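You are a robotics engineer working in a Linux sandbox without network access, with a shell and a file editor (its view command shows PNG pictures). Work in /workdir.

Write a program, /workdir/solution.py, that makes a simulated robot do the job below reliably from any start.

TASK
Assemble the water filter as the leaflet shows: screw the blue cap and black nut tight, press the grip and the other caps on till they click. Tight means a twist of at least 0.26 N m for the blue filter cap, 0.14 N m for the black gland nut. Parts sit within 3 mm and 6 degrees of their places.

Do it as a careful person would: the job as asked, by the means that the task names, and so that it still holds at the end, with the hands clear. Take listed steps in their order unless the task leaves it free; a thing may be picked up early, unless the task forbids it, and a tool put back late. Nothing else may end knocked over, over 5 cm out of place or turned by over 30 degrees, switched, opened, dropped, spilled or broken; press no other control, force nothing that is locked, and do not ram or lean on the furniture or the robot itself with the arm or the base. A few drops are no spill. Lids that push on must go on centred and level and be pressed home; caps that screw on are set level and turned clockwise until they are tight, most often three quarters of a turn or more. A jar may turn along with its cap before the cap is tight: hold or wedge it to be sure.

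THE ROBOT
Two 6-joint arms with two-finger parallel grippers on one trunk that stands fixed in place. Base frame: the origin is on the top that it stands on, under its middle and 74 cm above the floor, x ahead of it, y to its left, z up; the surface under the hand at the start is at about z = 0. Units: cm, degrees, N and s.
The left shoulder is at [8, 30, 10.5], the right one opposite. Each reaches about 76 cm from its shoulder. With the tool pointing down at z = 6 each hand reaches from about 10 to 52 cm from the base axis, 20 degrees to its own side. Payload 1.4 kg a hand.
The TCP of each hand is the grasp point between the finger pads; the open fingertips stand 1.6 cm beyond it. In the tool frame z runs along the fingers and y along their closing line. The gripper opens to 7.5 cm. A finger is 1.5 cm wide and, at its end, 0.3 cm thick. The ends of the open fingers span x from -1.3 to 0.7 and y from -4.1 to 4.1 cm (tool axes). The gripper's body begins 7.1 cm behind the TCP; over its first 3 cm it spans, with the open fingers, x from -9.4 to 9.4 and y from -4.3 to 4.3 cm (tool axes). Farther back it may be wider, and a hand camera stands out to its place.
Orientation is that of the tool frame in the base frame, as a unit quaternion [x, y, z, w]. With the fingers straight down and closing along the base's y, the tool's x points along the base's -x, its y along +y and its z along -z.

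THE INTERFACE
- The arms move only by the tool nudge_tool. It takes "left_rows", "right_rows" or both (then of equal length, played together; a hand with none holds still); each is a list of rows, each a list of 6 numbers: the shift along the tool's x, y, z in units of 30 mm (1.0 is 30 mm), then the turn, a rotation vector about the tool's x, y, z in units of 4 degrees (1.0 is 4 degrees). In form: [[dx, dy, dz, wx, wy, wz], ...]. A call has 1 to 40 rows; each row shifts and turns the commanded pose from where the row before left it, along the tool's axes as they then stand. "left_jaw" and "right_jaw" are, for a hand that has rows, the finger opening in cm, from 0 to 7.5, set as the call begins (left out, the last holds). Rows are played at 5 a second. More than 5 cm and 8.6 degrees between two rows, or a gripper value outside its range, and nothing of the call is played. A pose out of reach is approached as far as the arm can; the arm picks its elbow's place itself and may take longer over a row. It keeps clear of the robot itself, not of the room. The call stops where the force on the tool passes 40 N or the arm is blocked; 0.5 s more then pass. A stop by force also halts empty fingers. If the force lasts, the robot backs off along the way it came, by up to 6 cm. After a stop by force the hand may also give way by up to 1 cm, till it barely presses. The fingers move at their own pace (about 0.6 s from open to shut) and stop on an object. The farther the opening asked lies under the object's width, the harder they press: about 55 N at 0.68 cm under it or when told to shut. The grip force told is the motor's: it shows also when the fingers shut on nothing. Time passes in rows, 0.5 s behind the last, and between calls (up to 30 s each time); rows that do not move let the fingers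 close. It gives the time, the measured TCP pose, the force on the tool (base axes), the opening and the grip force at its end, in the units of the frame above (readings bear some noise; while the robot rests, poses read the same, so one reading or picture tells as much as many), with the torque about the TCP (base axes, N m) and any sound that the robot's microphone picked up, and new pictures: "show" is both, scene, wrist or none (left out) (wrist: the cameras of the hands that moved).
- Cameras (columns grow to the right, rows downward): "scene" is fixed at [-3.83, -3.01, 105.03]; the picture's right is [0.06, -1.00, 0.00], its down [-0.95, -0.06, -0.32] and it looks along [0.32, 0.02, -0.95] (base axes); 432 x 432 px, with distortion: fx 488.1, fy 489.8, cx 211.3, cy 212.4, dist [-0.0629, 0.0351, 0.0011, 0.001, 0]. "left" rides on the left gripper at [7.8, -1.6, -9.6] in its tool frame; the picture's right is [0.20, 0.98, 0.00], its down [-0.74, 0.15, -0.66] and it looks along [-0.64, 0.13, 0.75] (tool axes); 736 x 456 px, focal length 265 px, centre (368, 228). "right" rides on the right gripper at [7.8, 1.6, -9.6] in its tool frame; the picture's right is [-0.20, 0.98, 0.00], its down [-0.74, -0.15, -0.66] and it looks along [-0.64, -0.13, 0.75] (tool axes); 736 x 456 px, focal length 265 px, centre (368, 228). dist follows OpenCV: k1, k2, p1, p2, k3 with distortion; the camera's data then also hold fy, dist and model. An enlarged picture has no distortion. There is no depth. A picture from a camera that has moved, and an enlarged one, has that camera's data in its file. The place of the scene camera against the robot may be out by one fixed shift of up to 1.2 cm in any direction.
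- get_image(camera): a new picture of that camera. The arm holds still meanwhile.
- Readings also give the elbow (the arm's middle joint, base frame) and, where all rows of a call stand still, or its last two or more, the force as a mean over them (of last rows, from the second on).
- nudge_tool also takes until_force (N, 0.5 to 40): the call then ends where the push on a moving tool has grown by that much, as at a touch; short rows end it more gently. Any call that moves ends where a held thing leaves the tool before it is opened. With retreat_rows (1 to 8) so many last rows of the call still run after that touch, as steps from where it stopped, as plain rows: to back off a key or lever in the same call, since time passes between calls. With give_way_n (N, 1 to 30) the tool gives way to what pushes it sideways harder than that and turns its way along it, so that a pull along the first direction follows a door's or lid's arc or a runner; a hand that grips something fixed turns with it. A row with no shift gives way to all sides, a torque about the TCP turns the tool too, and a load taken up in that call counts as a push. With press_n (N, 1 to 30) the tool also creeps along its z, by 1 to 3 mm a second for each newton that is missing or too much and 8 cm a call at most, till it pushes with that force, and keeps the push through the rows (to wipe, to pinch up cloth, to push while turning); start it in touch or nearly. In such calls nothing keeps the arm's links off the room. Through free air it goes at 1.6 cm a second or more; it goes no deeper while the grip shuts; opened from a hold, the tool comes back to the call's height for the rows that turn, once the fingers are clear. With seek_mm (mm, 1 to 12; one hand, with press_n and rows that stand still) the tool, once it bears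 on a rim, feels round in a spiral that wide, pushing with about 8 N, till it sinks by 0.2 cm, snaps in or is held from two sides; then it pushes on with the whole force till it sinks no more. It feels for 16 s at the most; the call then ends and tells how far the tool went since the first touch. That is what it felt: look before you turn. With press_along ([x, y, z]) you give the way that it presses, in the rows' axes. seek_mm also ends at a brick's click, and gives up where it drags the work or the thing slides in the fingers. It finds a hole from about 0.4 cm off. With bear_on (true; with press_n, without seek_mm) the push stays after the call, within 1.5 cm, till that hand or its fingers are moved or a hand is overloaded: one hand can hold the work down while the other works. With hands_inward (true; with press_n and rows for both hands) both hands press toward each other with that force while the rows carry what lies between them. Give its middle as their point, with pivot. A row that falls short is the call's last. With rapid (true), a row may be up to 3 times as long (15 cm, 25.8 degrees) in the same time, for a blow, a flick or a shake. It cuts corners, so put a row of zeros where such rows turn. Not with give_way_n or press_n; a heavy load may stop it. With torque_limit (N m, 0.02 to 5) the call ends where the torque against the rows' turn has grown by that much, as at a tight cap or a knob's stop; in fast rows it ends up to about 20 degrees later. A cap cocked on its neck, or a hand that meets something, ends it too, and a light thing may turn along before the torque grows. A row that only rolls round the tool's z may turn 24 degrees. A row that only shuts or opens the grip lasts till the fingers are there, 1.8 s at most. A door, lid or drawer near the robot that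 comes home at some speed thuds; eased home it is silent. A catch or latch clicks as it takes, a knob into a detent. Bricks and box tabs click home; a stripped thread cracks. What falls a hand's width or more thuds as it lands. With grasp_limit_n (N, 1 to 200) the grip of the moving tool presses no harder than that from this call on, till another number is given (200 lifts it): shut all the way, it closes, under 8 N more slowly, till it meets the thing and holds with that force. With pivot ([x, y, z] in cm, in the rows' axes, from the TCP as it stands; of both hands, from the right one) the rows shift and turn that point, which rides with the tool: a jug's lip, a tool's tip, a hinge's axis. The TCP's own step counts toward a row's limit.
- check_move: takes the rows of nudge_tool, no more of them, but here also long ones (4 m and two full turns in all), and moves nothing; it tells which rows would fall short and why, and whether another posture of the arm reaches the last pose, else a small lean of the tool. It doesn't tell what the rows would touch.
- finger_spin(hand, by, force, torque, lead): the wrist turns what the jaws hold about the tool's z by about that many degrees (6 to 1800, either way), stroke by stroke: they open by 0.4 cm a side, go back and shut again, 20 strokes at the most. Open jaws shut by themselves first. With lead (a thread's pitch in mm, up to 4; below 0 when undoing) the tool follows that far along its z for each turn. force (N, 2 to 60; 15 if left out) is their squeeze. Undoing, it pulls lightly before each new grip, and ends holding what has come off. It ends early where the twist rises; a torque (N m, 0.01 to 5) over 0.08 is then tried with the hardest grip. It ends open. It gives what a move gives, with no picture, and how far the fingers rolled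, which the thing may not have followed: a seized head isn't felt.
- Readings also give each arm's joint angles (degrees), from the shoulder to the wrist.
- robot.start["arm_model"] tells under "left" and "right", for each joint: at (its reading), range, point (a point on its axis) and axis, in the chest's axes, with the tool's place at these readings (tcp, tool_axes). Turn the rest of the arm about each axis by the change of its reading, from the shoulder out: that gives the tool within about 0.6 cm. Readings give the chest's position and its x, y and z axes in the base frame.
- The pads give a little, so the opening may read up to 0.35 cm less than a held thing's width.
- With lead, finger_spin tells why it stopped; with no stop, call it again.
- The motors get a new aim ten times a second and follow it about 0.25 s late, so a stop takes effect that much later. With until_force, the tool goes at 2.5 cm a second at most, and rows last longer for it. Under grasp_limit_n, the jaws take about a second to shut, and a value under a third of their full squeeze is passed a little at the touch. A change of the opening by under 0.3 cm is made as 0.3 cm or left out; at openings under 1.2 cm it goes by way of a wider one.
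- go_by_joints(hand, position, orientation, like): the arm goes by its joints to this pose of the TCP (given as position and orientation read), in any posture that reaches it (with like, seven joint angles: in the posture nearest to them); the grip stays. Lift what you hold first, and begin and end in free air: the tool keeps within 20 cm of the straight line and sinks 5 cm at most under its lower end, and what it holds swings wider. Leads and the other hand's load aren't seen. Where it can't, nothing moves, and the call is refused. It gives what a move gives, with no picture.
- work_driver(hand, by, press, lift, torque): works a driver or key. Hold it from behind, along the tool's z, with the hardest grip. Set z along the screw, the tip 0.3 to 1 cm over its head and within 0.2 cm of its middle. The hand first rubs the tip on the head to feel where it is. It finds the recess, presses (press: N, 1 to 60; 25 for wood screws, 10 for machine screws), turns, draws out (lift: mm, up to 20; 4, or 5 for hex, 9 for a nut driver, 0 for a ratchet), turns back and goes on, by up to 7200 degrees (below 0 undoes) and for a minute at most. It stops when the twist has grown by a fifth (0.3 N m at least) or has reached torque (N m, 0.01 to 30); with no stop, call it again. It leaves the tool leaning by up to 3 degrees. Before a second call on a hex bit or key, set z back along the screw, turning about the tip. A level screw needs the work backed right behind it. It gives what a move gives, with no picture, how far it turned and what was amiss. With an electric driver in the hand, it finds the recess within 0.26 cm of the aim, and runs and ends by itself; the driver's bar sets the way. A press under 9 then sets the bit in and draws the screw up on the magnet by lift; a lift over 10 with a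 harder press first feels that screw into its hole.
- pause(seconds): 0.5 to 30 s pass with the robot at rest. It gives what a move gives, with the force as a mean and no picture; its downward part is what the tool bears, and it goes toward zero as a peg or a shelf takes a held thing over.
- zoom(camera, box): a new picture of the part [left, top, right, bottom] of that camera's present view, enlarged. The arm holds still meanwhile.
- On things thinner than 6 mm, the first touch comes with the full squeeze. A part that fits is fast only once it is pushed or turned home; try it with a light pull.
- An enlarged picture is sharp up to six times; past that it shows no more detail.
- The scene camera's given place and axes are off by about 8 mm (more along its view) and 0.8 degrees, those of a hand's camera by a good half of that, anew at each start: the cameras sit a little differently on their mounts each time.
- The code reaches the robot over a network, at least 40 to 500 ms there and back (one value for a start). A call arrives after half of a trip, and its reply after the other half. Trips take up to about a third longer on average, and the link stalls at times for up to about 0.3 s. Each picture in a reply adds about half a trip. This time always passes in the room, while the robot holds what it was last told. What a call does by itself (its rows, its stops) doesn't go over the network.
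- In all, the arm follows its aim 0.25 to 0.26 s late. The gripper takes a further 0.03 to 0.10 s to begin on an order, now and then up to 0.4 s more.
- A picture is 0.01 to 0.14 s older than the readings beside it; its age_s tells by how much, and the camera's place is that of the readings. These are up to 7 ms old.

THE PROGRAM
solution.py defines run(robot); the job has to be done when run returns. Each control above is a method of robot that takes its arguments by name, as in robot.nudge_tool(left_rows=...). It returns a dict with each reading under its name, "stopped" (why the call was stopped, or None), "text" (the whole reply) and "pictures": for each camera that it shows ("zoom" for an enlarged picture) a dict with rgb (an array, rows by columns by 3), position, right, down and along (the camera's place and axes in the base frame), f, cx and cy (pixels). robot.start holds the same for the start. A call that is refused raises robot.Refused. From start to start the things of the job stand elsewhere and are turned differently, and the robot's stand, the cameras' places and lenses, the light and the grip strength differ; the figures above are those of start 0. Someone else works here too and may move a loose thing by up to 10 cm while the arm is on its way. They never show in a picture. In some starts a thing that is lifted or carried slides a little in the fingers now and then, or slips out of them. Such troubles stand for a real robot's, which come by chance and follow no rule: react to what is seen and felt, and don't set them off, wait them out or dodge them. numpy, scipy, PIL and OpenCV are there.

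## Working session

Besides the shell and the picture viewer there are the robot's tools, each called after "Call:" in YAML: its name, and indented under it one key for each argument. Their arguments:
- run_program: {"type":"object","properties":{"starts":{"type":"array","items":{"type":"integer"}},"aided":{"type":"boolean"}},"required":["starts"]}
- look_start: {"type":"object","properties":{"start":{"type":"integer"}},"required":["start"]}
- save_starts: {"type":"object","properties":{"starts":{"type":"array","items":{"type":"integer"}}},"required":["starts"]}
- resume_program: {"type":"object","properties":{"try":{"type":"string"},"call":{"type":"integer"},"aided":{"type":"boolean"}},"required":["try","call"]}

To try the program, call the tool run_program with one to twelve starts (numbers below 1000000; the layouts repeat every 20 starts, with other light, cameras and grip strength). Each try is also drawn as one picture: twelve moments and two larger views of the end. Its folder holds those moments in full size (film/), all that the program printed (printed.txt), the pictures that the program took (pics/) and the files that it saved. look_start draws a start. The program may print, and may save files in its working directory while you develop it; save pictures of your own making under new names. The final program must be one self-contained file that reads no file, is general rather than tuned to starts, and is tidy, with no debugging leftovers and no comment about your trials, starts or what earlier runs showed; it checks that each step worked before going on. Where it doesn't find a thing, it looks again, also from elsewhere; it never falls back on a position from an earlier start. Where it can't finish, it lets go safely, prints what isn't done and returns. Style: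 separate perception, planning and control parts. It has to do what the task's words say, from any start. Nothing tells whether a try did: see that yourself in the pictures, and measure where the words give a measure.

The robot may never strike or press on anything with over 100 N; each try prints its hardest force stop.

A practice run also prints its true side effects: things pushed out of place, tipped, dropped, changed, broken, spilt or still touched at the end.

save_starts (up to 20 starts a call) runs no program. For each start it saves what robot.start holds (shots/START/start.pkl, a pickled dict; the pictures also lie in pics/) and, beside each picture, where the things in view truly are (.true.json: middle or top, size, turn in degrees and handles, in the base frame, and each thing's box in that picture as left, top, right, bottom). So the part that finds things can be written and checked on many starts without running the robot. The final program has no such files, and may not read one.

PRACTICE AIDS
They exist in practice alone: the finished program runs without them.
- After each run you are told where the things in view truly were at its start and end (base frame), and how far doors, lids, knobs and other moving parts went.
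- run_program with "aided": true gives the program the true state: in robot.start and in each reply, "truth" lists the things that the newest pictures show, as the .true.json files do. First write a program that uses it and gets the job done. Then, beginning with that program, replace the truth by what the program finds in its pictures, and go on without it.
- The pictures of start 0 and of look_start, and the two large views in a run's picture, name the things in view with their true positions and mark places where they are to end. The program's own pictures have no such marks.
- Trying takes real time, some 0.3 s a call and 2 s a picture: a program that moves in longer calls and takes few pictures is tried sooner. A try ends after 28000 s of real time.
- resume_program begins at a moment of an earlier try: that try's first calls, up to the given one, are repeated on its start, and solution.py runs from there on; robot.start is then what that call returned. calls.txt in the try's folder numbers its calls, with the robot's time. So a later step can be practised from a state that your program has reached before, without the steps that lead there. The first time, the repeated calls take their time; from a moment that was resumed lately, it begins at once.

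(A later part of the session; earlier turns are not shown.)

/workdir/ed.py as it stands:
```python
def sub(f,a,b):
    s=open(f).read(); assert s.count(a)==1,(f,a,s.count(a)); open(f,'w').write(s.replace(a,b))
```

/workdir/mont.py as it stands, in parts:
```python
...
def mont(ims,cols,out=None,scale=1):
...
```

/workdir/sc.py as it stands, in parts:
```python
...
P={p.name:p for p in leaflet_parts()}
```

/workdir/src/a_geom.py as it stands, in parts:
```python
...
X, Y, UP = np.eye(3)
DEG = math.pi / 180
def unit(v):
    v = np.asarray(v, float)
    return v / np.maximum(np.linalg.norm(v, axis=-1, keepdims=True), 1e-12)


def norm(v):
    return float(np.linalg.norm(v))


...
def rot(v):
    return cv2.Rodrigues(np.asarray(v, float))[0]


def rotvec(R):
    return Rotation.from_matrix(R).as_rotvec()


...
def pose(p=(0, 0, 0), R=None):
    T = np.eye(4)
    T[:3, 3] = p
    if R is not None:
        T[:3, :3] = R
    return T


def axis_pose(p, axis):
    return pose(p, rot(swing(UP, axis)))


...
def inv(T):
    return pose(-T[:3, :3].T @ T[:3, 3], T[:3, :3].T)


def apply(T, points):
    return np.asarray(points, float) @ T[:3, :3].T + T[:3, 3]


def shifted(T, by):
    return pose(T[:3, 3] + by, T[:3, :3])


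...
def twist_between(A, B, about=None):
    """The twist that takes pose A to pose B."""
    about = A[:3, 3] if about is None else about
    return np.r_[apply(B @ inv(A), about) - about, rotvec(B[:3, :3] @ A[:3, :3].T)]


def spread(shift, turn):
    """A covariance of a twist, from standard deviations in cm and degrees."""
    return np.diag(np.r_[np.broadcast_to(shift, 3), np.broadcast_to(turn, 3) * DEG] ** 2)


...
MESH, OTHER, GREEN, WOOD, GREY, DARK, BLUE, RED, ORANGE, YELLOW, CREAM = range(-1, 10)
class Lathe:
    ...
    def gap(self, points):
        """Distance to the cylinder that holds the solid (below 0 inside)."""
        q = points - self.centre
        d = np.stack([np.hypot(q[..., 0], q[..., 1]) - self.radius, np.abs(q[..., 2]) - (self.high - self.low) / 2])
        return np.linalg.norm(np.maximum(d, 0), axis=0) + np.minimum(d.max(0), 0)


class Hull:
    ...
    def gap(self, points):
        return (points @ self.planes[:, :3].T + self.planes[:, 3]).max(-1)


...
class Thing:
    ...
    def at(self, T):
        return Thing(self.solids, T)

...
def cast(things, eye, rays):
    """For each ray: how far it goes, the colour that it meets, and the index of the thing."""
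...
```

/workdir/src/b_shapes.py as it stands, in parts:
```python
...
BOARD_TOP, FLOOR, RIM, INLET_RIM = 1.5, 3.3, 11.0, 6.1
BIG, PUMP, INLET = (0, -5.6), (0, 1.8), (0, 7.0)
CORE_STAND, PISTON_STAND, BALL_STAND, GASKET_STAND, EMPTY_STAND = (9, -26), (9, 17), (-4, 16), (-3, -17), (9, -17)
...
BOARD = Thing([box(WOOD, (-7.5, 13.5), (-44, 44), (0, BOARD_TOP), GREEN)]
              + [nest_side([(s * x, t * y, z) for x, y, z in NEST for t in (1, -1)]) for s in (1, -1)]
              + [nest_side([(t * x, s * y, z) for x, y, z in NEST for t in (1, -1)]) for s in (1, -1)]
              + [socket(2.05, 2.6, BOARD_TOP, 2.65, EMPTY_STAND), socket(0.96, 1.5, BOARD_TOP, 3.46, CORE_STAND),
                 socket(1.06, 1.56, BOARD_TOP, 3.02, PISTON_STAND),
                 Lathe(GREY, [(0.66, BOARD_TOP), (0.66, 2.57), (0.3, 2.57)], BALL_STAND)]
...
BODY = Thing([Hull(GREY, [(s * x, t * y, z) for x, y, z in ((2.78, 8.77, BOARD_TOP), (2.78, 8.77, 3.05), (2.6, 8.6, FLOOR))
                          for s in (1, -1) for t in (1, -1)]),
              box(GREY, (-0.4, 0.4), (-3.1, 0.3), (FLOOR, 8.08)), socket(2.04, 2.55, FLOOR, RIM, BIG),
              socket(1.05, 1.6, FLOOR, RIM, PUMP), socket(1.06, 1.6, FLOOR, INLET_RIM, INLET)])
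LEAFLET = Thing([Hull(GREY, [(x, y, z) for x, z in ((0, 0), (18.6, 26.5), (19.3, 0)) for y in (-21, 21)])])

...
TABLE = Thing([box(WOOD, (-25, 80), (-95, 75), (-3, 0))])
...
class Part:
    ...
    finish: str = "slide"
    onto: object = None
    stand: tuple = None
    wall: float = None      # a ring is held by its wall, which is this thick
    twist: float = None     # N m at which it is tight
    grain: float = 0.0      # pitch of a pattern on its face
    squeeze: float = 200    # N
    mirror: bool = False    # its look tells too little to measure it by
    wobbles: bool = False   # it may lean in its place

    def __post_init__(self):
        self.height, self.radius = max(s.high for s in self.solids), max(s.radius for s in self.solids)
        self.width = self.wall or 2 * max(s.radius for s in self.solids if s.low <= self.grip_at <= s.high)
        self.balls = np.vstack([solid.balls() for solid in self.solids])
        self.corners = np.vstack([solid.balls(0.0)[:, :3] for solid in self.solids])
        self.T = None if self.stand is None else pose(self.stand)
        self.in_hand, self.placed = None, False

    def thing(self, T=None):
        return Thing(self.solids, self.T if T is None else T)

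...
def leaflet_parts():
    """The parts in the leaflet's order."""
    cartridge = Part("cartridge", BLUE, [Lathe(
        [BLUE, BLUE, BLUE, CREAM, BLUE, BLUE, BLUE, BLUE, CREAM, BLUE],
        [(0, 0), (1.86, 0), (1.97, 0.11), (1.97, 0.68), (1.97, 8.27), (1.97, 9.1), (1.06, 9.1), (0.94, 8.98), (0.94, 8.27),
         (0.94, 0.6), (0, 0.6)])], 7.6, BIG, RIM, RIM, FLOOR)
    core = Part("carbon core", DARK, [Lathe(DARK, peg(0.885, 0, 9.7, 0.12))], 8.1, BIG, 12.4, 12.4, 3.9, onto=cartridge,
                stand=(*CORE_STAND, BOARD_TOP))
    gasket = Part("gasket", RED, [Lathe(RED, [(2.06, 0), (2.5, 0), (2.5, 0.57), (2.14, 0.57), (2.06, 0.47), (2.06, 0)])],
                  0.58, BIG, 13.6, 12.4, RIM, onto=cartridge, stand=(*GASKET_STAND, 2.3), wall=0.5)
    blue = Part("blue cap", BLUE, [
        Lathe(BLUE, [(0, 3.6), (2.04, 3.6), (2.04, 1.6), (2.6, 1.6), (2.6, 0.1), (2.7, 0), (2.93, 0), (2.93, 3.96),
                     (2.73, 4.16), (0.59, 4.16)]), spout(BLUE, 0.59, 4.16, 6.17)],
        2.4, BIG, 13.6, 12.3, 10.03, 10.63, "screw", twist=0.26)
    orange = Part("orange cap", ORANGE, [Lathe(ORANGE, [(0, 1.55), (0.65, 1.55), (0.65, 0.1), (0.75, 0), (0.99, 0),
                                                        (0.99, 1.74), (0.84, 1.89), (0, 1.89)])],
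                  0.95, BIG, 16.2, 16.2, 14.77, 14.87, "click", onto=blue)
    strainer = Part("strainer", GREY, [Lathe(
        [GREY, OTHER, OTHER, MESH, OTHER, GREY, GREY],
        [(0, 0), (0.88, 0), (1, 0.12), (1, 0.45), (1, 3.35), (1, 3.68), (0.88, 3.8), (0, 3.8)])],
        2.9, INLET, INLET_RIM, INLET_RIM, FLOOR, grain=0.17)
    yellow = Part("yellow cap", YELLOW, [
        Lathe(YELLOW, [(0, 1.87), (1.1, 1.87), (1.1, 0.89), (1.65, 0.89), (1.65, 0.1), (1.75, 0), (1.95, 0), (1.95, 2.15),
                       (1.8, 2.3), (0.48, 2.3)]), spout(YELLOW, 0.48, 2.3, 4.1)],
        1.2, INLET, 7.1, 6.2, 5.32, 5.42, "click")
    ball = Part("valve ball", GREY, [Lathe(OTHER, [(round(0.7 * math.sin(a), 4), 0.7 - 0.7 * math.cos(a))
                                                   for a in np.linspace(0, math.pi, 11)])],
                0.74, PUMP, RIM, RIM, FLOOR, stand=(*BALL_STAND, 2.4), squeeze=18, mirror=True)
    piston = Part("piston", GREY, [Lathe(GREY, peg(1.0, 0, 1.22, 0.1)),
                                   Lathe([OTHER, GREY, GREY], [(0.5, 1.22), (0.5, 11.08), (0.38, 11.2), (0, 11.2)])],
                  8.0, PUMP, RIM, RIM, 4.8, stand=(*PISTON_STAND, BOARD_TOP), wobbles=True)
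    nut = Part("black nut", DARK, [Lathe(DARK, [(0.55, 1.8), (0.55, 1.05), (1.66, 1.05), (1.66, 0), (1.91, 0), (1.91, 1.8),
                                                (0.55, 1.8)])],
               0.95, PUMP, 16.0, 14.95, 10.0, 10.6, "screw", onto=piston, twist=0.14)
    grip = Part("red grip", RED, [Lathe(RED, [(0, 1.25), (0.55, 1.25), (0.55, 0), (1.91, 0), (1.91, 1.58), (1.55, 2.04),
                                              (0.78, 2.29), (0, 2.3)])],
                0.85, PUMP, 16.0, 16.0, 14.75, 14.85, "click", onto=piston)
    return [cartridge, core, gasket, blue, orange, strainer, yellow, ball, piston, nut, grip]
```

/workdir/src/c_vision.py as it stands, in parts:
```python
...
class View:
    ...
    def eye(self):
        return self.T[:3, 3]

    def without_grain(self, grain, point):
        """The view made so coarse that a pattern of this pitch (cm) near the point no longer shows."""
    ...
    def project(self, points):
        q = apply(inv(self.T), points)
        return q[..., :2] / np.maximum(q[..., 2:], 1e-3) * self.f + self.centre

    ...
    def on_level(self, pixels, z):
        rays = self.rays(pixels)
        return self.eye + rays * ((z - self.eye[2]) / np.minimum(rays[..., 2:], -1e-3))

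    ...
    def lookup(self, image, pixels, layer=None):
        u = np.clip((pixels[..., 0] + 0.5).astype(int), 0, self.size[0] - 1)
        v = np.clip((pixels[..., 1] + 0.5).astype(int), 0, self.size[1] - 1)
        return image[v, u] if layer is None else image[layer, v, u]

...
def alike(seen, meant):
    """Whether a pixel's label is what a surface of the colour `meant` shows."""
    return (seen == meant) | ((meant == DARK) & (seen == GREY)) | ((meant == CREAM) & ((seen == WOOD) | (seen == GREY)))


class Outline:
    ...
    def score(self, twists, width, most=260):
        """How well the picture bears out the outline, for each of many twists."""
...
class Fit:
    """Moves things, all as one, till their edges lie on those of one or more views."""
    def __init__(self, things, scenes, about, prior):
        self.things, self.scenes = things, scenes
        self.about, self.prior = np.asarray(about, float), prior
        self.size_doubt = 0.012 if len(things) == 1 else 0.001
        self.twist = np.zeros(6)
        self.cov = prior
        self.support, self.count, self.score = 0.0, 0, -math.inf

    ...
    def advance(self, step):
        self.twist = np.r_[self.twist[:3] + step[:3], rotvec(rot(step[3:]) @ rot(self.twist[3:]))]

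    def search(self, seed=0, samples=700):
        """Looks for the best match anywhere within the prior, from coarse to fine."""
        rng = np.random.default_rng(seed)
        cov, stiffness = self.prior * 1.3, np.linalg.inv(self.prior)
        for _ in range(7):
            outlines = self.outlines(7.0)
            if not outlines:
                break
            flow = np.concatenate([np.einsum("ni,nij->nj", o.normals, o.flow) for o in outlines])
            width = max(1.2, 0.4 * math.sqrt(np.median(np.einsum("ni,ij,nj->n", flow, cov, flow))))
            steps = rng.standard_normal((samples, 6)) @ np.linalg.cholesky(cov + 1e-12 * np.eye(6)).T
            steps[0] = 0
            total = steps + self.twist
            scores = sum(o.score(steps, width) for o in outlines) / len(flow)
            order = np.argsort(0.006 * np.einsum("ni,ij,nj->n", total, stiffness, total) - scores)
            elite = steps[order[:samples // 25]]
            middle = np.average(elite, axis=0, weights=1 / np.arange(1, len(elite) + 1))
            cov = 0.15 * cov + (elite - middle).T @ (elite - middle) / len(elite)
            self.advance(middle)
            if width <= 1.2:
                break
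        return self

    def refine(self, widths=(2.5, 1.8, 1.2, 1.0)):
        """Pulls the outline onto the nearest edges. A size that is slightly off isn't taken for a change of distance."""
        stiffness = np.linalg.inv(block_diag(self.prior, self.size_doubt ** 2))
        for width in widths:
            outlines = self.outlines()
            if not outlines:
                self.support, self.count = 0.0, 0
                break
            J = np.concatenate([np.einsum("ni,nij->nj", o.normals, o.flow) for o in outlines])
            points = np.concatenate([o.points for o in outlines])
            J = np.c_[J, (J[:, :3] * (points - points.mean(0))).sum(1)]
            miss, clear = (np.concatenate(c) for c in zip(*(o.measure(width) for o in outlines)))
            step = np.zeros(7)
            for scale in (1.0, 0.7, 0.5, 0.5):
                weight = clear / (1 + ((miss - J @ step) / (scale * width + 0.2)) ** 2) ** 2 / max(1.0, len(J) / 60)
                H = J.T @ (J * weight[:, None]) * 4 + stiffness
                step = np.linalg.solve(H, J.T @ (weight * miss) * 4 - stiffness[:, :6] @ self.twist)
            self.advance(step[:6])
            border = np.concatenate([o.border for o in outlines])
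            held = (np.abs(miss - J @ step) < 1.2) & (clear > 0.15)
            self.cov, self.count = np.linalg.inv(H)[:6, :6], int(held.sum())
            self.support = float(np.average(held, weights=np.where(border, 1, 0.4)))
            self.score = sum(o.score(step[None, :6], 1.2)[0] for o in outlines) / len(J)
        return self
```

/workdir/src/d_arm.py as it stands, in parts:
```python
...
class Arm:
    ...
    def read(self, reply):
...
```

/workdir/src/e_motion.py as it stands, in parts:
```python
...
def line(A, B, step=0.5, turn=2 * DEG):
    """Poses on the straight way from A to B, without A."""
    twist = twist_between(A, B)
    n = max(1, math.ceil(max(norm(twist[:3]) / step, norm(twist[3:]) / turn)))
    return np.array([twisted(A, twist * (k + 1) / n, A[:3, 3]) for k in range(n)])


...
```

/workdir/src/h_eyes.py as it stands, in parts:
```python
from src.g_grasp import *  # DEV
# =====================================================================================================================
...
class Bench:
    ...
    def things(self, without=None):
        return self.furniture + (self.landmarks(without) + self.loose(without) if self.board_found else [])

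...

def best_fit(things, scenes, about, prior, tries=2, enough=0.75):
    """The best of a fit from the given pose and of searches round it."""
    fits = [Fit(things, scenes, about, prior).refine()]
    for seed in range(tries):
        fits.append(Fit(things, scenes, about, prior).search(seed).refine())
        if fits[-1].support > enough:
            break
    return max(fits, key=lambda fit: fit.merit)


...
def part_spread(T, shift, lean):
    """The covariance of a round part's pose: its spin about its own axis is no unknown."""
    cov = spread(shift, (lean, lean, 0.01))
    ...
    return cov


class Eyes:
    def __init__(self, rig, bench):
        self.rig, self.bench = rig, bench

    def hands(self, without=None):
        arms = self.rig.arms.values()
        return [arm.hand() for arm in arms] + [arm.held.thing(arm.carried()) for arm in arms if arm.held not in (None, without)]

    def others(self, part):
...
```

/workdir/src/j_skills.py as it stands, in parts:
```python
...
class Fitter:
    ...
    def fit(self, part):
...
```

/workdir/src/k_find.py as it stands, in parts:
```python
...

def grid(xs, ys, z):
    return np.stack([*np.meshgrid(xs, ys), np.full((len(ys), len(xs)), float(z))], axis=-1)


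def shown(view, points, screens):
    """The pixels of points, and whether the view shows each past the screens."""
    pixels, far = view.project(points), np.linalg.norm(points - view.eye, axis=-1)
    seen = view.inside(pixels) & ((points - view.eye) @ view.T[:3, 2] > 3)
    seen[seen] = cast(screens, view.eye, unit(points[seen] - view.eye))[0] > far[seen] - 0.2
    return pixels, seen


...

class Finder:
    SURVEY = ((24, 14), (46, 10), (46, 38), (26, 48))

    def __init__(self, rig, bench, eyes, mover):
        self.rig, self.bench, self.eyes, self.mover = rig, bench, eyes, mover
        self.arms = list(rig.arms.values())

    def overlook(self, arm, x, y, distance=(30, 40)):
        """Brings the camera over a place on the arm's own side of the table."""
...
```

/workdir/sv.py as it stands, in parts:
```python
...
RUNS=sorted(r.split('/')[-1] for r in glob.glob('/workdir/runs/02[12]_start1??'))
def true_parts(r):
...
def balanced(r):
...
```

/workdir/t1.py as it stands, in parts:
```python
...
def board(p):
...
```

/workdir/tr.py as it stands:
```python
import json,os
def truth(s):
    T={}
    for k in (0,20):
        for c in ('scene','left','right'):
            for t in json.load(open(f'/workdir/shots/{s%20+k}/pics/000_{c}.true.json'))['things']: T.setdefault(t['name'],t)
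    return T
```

View /workdir/v/a.png

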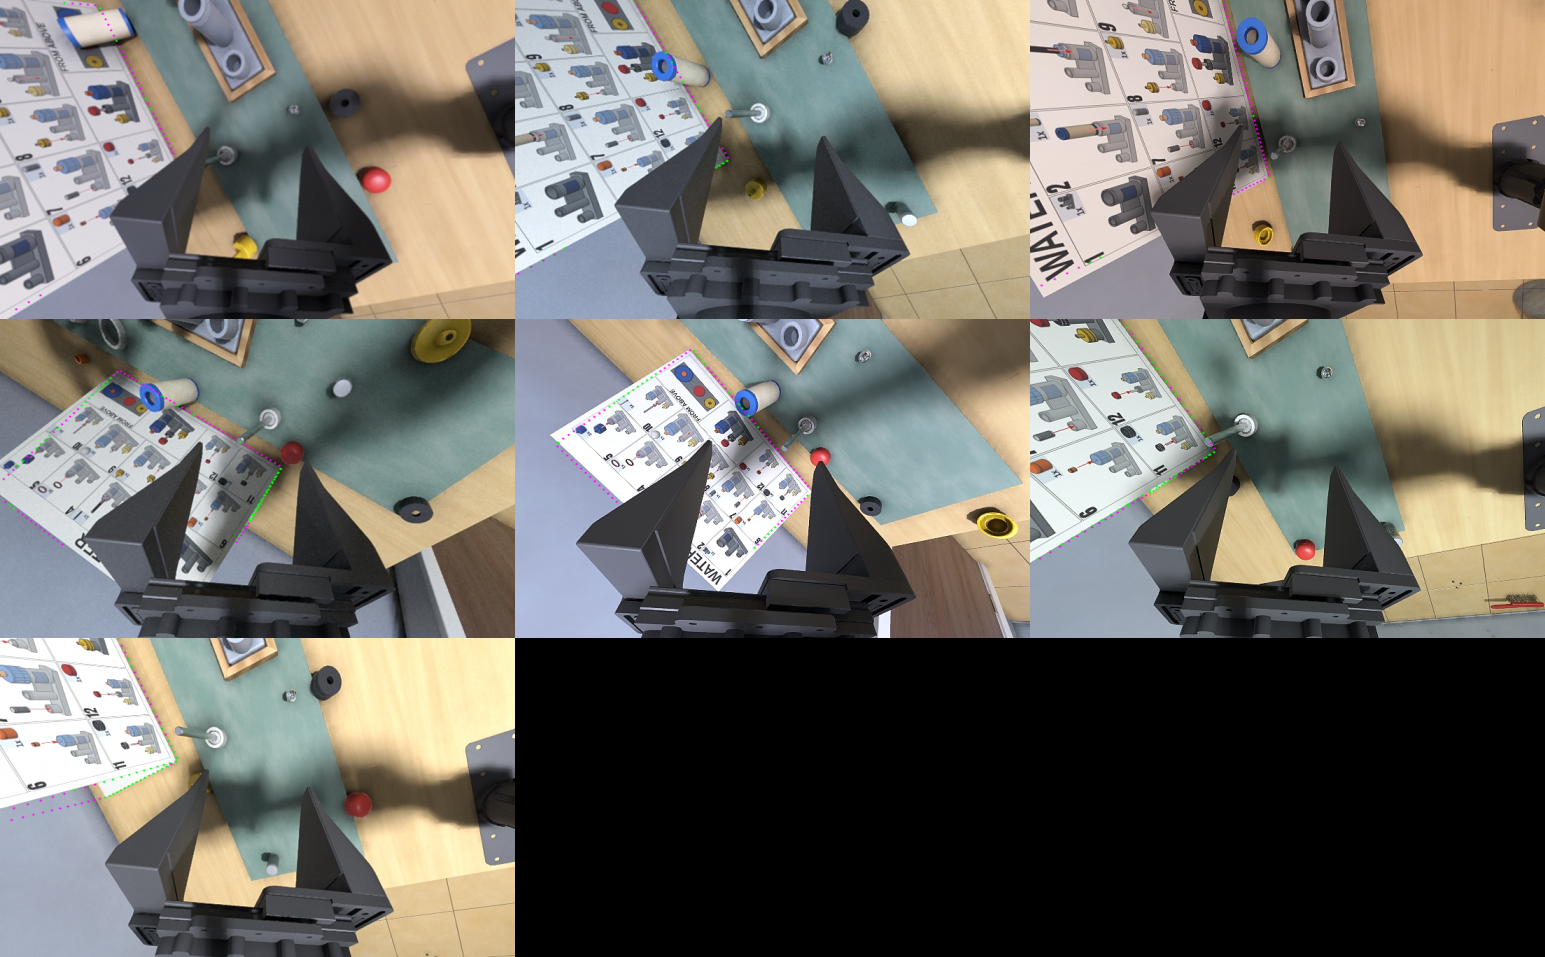

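```bash
cd /workdir && python - <<'E'
from ed import sub
sub('src/b_shapes.py','((0, 0), (18.6, 26.5), (19.3, 0))','((0, 0), (15, 26.5), (16, 0))')
sub('src/b_shapes.py','''    wobbles: bool = False   # it may lean in its place
''','''    wobbles: bool = False   # it may lean in its place
    marks: tuple = None     # heights at which it shows its colour, if not all over
    reversible: bool = False
''')
sub('src/b_shapes.py','7.6, BIG, RIM, RIM, FLOOR)','7.6, BIG, RIM, RIM, FLOOR, marks=(0.4, 8.8))')
sub('src/b_shapes.py','stand=(*CORE_STAND, BOARD_TOP))','stand=(*CORE_STAND, BOARD_TOP), reversible=True)')
sub('src/b_shapes.py','wall=0.5)','wall=0.5, reversible=True)')
sub('src/b_shapes.py','FLOOR, grain=0.17)','FLOOR, grain=0.17, marks=(0.2, 3.7), reversible=True)')
sub('src/b_shapes.py','squeeze=18, mirror=True)','squeeze=18, mirror=True, reversible=True)')
sub('src/b_shapes.py','stand=(*PISTON_STAND, BOARD_TOP), wobbles=True)','stand=(*PISTON_STAND, BOARD_TOP), wobbles=True, marks=(0.6,))')
sub('src/c_vision.py','''    def search(self, seed=0, samples=700):
        """Looks for the best match anywhere within the prior, from coarse to fine."""
        rng = np.random.default_rng(seed)
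        cov, stiffness = self.prior * 1.3, np.linalg.inv(self.prior)
        for _ in range(7):''','''    def search(self, seed=0, samples=700, rounds=7):
        """Looks for the best match anywhere within the prior, from coarse to fine."""
        rng = np.random.default_rng(seed)
        cov, stiffness = self.prior * 1.3, np.linalg.inv(self.prior)
        for _ in range(rounds):''')
sub('src/c_vision.py','''            self.advance(middle)
''','''            self.advance(middle)
            self.score, self.points = scores[order[0]], len(flow)
''')
sub('src/c_vision.py','''self.support, self.count, self.score = 0.0, 0, -math.inf''','''self.support, self.count, self.points, self.score = 0.0, 0, 0, -math.inf''')
sub('src/c_vision.py','''            self.score = sum(o.score(step[None, :6], 1.2)[0] for o in outlines) / len(J)''','''            self.score, self.points = sum(o.score(step[None, :6], 1.2)[0] for o in outlines) / len(J), len(J)''')
E
cat > src/g_spot.py <<'E'
from src.g_grasp import *  # DEV
# =====================================================================================================================
# PERCEPTION: making out the board, the leaflet and loose parts in pictures
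# =====================================================================================================================

BOARD_COLOUR = np.array([0.84, 1.0, 0.98])
AXES = np.array([UP, -UP] + [rot(UP * bearing * DEG) @ rot(Y * lean * DEG) @ UP
                             for lean in (26, 50, 90, 132) for bearing in range(0, 360, 30)])


def grid(xs, ys, z):
    return np.stack([*np.meshgrid(xs, ys), np.full((len(ys), len(xs)), float(z))], axis=-1)


def shown(view, points, screens):
    """The pixels of points, and whether the view shows each past the screens."""
    pixels, far = view.project(points), np.linalg.norm(points - view.eye, axis=-1)
    seen = view.inside(pixels) & ((points - view.eye) @ view.T[:3, 2] > 3)
    seen[seen] = cast(screens, view.eye, unit(points[seen] - view.eye))[0] > far[seen] - 0.2
    return pixels, seen


def best_cover(scenes, points, rating, pattern, yaws):
    """Lays the views out on a level grid of 1 cm, and finds the pose at which a pattern matches their rated colours best."""
    layout = np.zeros(points.shape[:2], np.float32)
    for view, screens in scenes:
        pixels, seen = shown(view, points, screens)
        colours = view.lookup(cv2.blur(view.rgb, (3, 3)), pixels) * view.gains + 10.0
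        layout += seen * rating(*np.moveaxis(colours, -1, 0)) / (1 + (np.linalg.norm(points - view.eye, axis=-1) / 55) ** 4)
    found, offsets = [], grid(np.arange(-52, 53.0), np.arange(-52, 53.0), 0)
    for yaw in yaws:
        match = cv2.filter2D(layout, -1, np.float32(pattern(offsets @ rot(UP * yaw))), borderType=cv2.BORDER_CONSTANT)
        found.append((match.max(), pose(points[np.unravel_index(match.argmax(), match.shape)] * (1, 1, 0), rot(UP * yaw))))
    return max(found, key=lambda pair: pair[0])[1]


def board_guess(scenes):
    """The pose of the board's middle, but for half a turn."""
    def greenness(r, g, b):
        return np.clip(np.minimum(g - r, 2.5 * g - 1.5 * r - b) / (r + g + b) / 0.025, -1, 1)

    def pattern(offsets):
        beyond = (np.abs(offsets) - (10.5, 44, 9)).max(-1)
        return np.where(beyond < 0, 1, -0.6 * (beyond < 6))

    return best_cover(scenes, grid(np.arange(0, 75.0), np.arange(-85, 75.0), BOARD_TOP), greenness, pattern,
                      np.arange(-90, 90, 2) * DEG)


def leaflet_fit(scenes):
    """Fits the leaflet, starting from where its pale foot meets the table behind the board."""
    def paleness(r, g, b):
        return np.clip(np.minimum((b / r - 0.8) / 0.08, (b / g - 0.84) / 0.04 - 12 * np.maximum(g / r - b / g - 0.05, 0) / 0.5), -1, 1)

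    def pattern(offsets):
        x, beside = offsets[..., 0], np.abs(offsets[..., 1]) - 21
        return np.where((x > 0) & (beside < 0), 1.0, -1.0 - 2 * (x > 0)) * (np.abs(x) < 3.5) * (beside < 3)

    guess = best_cover(scenes, grid(np.arange(10, 38.0), np.arange(-40, 41.0), 0), paleness, pattern, np.arange(-20, 21, 2) * DEG)
    return best_fit([LEAFLET.at(guess)], scenes, guess[:3, 3], spread((0.6, 1.0, 0.05), (0.3, 0.3, 1.5)))


def white_balance(view, screens):
    """The gains that give the board its true colour in this view."""
    pixels, seen = shown(view, grid(np.arange(-6, 13.0), np.arange(-42, 43.0), BOARD_TOP), [BOARD, BODY] + screens)
    colours = view.lookup(view.rgb, pixels[seen]) + 1.0
    return BOARD_COLOUR / np.median(colours / colours[:, 1:2], axis=0) if seen.sum() > 50 else view.gains


def over_board(point):
    """How far a point lies within the board's outline."""
    return float(np.min((10.5, 44) - np.abs(point[:2] - (3, 0))))


def open_ground(view, ground, others, step=4):
    """Which pixels show the ground (the table, the board and the leaflet) and none of the other things."""
    pixels = grid(*(np.arange(step / 2, n, step) for n in view.size), 0)[..., :2]
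    rays = view.rays(pixels.reshape(-1, 2))
    far, colour, which = cast(ground + others, view.eye, rays)
    free = (which >= 0) & (which < len(ground)) & (far < 70) & ((which != 0) | (colour == GREEN) | (view.eye[2] + far * rays[:, 2] < 1.45))
    free = cv2.erode(np.uint8(free.reshape(pixels.shape[:2])), np.ones((3, 3), np.uint8))
    return cv2.resize(free, tuple(view.size), interpolation=cv2.INTER_NEAREST) > 0


def patches(view, part, free):
    """The middles of the patches of the part's colour on open ground that are about its size, the likeliest first."""
    mask = np.uint8(alike(view.labels, part.colour) & free)
    mask = cv2.morphologyEx(mask, cv2.MORPH_OPEN, np.ones((3, 3), np.uint8))
    _, _, stats, middles = cv2.connectedComponentsWithStats(cv2.morphologyEx(mask, cv2.MORPH_CLOSE, np.ones((3, 3), np.uint8)))
    found = []
    for area, pixel in zip(stats[1:, cv2.CC_STAT_AREA], middles[1:]):
        ray = view.rays(pixel)
        depth = (view.on_level(pixel, 2.5) - view.eye) @ view.T[:3, 2]
        size = area * (depth / view.f) ** 2 * (ray @ view.T[:3, 2]) / (math.pi * part.radius ** 2)
        if 0.15 < size < 2 + 1.5 * part.height / part.radius:
            found.append((abs(math.log(size / 1.2)), pixel))
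    return [pixel for _, pixel in sorted(found, key=lambda pair: pair[0])]


def rested(part, T, eye, level):
    """The pose T, slid along the line of sight till the part's lowest point is at that level."""
    sight = part.middle(T) - eye
    return shifted(T, sight * (level - apply(T, part.corners)[:, 2].min()) / min(sight[2], -1e-3))


def rest_poses(part, view, pixel, things):
    """The poses in which the part could lie, clear of the things, and show its colour at that pixel. Each with its level."""
    poses = []
    for axis, mark, level in itertools.product(AXES, part.marks or (part.height / 2,), (0, BOARD_TOP)):
        T = axis_pose(np.zeros(3), axis)
        T = shifted(T, view.on_level(pixel, level + axis[2] * mark - apply(T, part.corners)[:, 2].min()) - axis * mark)
        inside = over_board(part.middle(T))
        if (axis[2] > -0.1 or not part.reversible) and (inside > -1.5 if level else inside < 1.5):
            core = apply(T, UP * np.linspace(0.1, 0.9, 5)[:, None] * part.height)
            if min(thing.gap(core).min() for thing in things) > 0.25 * part.radius:
                poses.append((T, level))
    return poses


def evidence(fit):
    return (fit.score - 0.3) * math.sqrt(fit.points) if fit.points else -math.inf


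def make_out(part, scene, poses):
    """Fits the part to a close view, starting from each of the poses. Returns the fit that the view bears out best."""
    view, others = scene
    middle, size = part.middle(poses[0][0]), math.hypot(part.radius, part.height / 2)
    coarse, fine = ([(view.without_grain(grain, middle), others)] for grain in (size / 14, max(part.grain, size / 40)))

    def trial(T, level, scenes, shift, lean):
        T = rested(part, T, view.eye, level)
        return Fit([part.thing(T)], scenes, part.middle(T), part_spread(T, (shift, shift, 0.1), lean))

    fits = [(trial(T, level, coarse, 0.2 * size, 8).search(0, 250, 2), level) for T, level in poses]
    for keep, scenes, shift, lean in ((10, coarse, 0.1 * size, 7), (4, fine, 0.05 * size, 4), (2, fine, 0.03 * size, 2)):
        fits.sort(key=lambda pair: -evidence(pair[0]))
        fits = [(trial(fit.T, level, scenes, shift, lean).search(1, 400).refine(), level) for fit, level in fits[:keep]]
    return max(fits, key=lambda pair: evidence(pair[0]))
E
python - <<'E'
from ed import sub
s=open('src/h_eyes.py').read()
a=s.index('def best_fit');b=s.index('class Eyes')
blk=s[a:b]; open('src/h_eyes.py','w').write((s[:a]+s[b:]).replace('from src.g_grasp import','from src.g_spot import'))
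open('src/c_vision.py','a').write('\n\n'+blk.rstrip()+'\n')
s=open('src/k_find.py').read()
a=s.index('def grid');b=s.index('class Finder'); open('src/k_find.py','w').write(s[:a]+s[b:])
E
cat > t17.py <<'E'
from sv import *
for r in RUNS:
    TP,lf=true_parts(r); S=[s for s in balanced(r) if s[0]=='survey']
    for n in (2,4):
        t=time.time(); fit=leaflet_fit([(s[2],s[3]+[BOARD,BODY]) for s in S[:n]])
        print(r,n,fit.T[:2,3],round(rotvec(fit.T[:3,:3])[2]/DEG,1),'guess',fit.things[0].T[:2,3],'sup',round(fit.support,2),fit.count,'| err',None if lf is None else (fit.T[:2,3]-lf[:2,3],round(twist_between(lf,fit.T)[5]/DEG,1)),round(time.time()-t,1))
E
export OMP_NUM_THREADS=1 OPENBLAS_NUM_THREADS=1; python t17.py
```

```text
021_start100 2 [20.45 -0.09] 1.1 guess [20.  1.] sup 0.92 87 | err (array([0.3 , 0.28]), np.float64(0.1)) 0.3
021_start100 4 [20.59 -0.39] 0.5 guess [20.  0.] sup 0.76 142 | err (array([ 0.44, -0.02]), np.float64(-0.5)) 0.3
021_start102 2 [21.26  5.3 ] 0.1 guess [21.  8.] sup 0.44 40 | err None 0.4
021_start102 4 [21.06  0.08] -0.0 guess [21.  4.] sup 0.66 171 | err None 0.5
021_start103 2 [20.57  1.14] -3.1 guess [20.  2.] sup 0.89 39 | err (array([ 0.5 , -0.66]), np.float64(-0.1)) 0.3
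021_start103 4 [20.56  1.82] -2.2 guess [20.  2.] sup 0.85 143 | err (array([0.5 , 0.02]), np.float64(0.8)) 0.4
022_start104 2 [18.25  4.83] 1.3 guess [18.  4.] sup 0.84 103 | err (array([ 0.5, -0.1]), np.float64(0.3)) 0.3
022_start104 4 [18.17  3.97] 1.4 guess [18.  4.] sup 0.66 126 | err (array([ 0.42, -0.96]), np.float64(0.4)) 0.4
022_start106 2 [21.26 -0.08] 0.2 guess [21.  0.] sup 0.76 98 | err (array([ 0.41, -0.08]), np.float64(0.2)) 0.3
022_start106 4 [21.26  0.44] 0.1 guess [21.  0.] sup 0.66 129 | err (array([0.41, 0.44]), np.float64(0.1)) 0.5
022_start107 2 [15.32  2.84] -0.1 guess [16.  4.] sup 0.78 65 | err (array([0.27, 0.34]), np.float64(-0.1)) 0.3
022_start107 4 [15.33  2.63] 0.1 guess [16.  3.] sup 0.75 110 | err (array([0.28, 0.13]), np.float64(0.1)) 0.4
022_start110 2 [17.6   1.16] -1.4 guess [18.  2.] sup 0.83 153 | err (array([ 0.35, -0.21]), np.float64(-0.4)) 0.4
022_start110 4 [17.55  1.25] -1.0 guess [18.  2.] sup 0.76 216 | err (array([ 0.3 , -0.12]), np.float64(0.0)) 0.4
022_start111 2 [19.61  8.34] -5.1 guess [19.  5.] sup 0.82 127 | err (array([ 0.21, -0.37]), np.float64(0.9)) 0.2
022_start111 4 [19.71  8.4 ] -5.0 guess [19.  8.] sup 0.67 147 | err (array([ 0.31, -0.31]), np.float64(1.0)) 0.4
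022_start115 2 [19.92 -2.84] 5.6 guess [20. -4.] sup 0.75 88 | err (array([ 0.64, -0.4 ]), np.float64(0.6)) 0.4
022_start115 4 [19.79 -2.6 ] 4.7 guess [20. -4.] sup 0.93 135 | err (array([ 0.5 , -0.16]), np.float64(-0.3)) 0.2
022_start116 2 [19.79 -3.25] 3.2 guess [20. -3.] sup 0.81 109 | err (array([0.23, 0.26]), np.float64(0.2)) 0.3
022_start116 4 [19.91 -3.44] 2.9 guess [20. -4.] sup 0.68 128 | err (array([0.35, 0.07]), np.float64(-0.1)) 0.4
022_start117 2 [18.37 -5.79] 0.4 guess [18. -2.] sup 0.72 100 | err None 0.4
022_start117 4 [18.35 -5.79] 0.4 guess [18. -6.] sup 0.79 157 | err None 0.3
```

```bash
cd /workdir && cat > t18.py <<'E'
from sv import *
import sys
LOOSE=['cartridge','blue cap','orange cap','strainer','yellow cap','black nut','red grip']
stands=[p.thing() for p in P.values() if p.stand]
tot={n:[0,0,0] for n in LOOSE}
for r in RUNS:
    TP,lf=true_parts(r); A=balanced(r); S=[s for s in A if s[0]=='survey']
    lf=leaflet_fit([(s[2],s[3]+[BOARD,BODY]) for s in S[:4]]).T
    ground=[BOARD,TABLE.at(S[0][1]),LEAFLET.at(lf)]; known=ground+[BODY]+stands; line={n:'' for n in LOOSE}
    for _,base,v,o,side,balls in S:
        free=open_ground(v,ground,[BODY]+stands+o)
        for n in LOOSE:
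            p=P[n]; s=''
            for px in patches(v,p,free)[:4]:
                if not rest_poses(p,v,px,known): s+='.'; continue
                true=n in TP and norm(np.cross(TP[n][0]-v.eye,v.rays(px)))<math.hypot(p.radius,p.height/2)
                s+='T' if true else 'f'
            line[n]+=(s or '-')+' '
    print(r,' | '.join(n[:4]+' '+l for n,l in line.items()))
E
export OMP_NUM_THREADS=1 OPENBLAS_NUM_THREADS=1; time python t18.py
```

```text
021_start100 cart Tff Tfff T Tfff - fff - -  | blue f.. Tf. f Tfff - ff. - -  | oran T f - Tf - T. - -  | stra Tfff fff Tfff ffff ffff ff ffff ffff  | yell . f T f. T - T -  | blac fTff fff ffTf .ff fTff ff ffff ffff  | red  T... T.. Tf. .. - - - - 
021_start102 cart Tfff - Tfff Tf - Tfff - fff  | blue .. - fff. f. - Tfff - Tf.  | oran - - f f - T - T  | stra Tfff Tfff T ffff ff ffff ffff ffff  | yell T T - - - - - -  | blac fTff Tfff f Tfff ff ffff fff ffff  | red  T. T - .. - - - - 
021_start103 cart TffT fT fff fffT - fff - -  | blue .f. T . f... - ff. - -  | oran f Tf f Tf - T - -  | stra f fTf ff - Tf f ff ffff  | yell . T Tf . T - - -  | blac Tf T Tf - f ff ff ffff  | red  T.. T T.. . T - T - 
022_start104 cart fff Tfff f f f f Tf fTff  | blue . f.. - T - T f. Tff.  | oran f fT f T f T - T.  | stra Tfff ff Tff ffff Tfff ffff fTff ffff  | yell .f .f T - T - .f .ff  | blac f f f ffff fff f ffTf ffff  | red  ... .. T - Tf. - .. .. 
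022_start106 cart Tff Tfff f - Tf - Tff Tfff  | blue f.f ff.. - - ff - f.f Tfff  | oran f f f T f T f T  | stra Tfff ff T ffff Tfff ff fff ffff  | yell T.f . T - - - T. .f  | blac Tff f f ff fff f Tf ff  | red  ... ... T - T. - .. ... 
022_start107 cart Tfff Tfff - f - f Tff ffff  | blue f. Tf.. - - - - - Tff.  | oran f T - T - T f -  | stra fff ffff ffff ffff Tff ffff ffff f  | yell .f .f T - - - T .f  | blac fff ffff fTf. ff Tf ff fff f  | red  .. ... T - T - T.. .. 
022_start110 cart Tfff Tfff ff fff - f Tff ffff  | blue fff. f.. f f. - T f.f Tf..  | oran Tf Tf f T. f T f T.  | stra fTff ff ff ffff Tfff ffff Tfff f  | yell T. . f . T - T .f  | blac Tff f Tff ffff fTff fff ff -  | red  T. T. T. . T - T.. . 
022_start111 cart Tfff fffT f - Tff - ff ffff  | blue ff.f f.ff f - f.f - T. T.f.  | oran f Tf f T f T T T.  | stra ffff f ff ffff ffff fff Tfff f  | yell T. . T - T.f - T .  | blac Tfff - Tf fff fTf ff ffff -  | red  T... ... T - T.. - T. .. 
022_start115 cart - Tfff - ff - ff - Tfff  | blue - f.f. - T. - T - f.T.  | oran f Tf - T. - T f T.  | stra fff fff Tfff f Tfff ff fff ff  | yell - .ff TT - T - T .  | blac ff ff ffff f ffff - Tf f  | red  Tf. ... T - T - T. . 
022_start116 cart - TffT - ff - ff - ffff  | blue - f..f - T - T - ff.T  | oran f f - T - T f -  | stra Tf f Tfff ff fTff ff Tff ff  | yell - . - - T - T .ff  | blac T f ffff f ffff f Tf ff  | red  T. ... T - Tf - T .. 
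022_start117 cart TfT ffff - ff - ff - fff  | blue . ff.. - . - T - ff.  | oran f . - - - T - .  | stra f ff Tfff .fff Tfff f ffff ffff  | yell T T. T T. T - - .  | blac T Tf fTff . Tff . fTff fff  | red  - . T . T - - . 
real	1m7.846s
user	1m8.001s
sys	0m0.588s
```

```bash
cd /workdir && cat > t18.py <<'E'
from sv import *
import sys
LOOSE=['cartridge','blue cap','orange cap','strainer','yellow cap','black nut','red grip']
stands=[p.thing() for p in P.values() if p.stand]
ims=[]
for r in RUNS[3:9]:
    TP,lf=true_parts(r); A=balanced(r); S=[s for s in A if s[0]=='survey']
    ground=[BOARD,TABLE.at(S[0][1]),LEAFLET.at(lf)]; known=ground+[BODY]+stands
    for _,base,v,o,side,balls in S[RUNS.index(r)%2::4]:
        free=open_ground(v,ground,[BODY]+stands+o); im=v.rgb[:,:,::-1].copy(); im[~free]//=2
        for n in LOOSE:
            p=P[n]
            for px in patches(v,p,free)[:4]:
                cv2.putText(im,n[:2] if n[:2]!='bl' else n[:3:2],tuple(map(int,px+(0,8*(n in('strainer','blue cap'))))),0,.5,(255,0,255),1)
        ims.append(im)
mont(ims,3,'v/a.png',.9)
E
export OMP_NUM_THREADS=1 OPENBLAS_NUM_THREADS=1; time python t18.py
```

```text
real	0m5.022s
user	0m4.624s
sys	0m0.589s
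```

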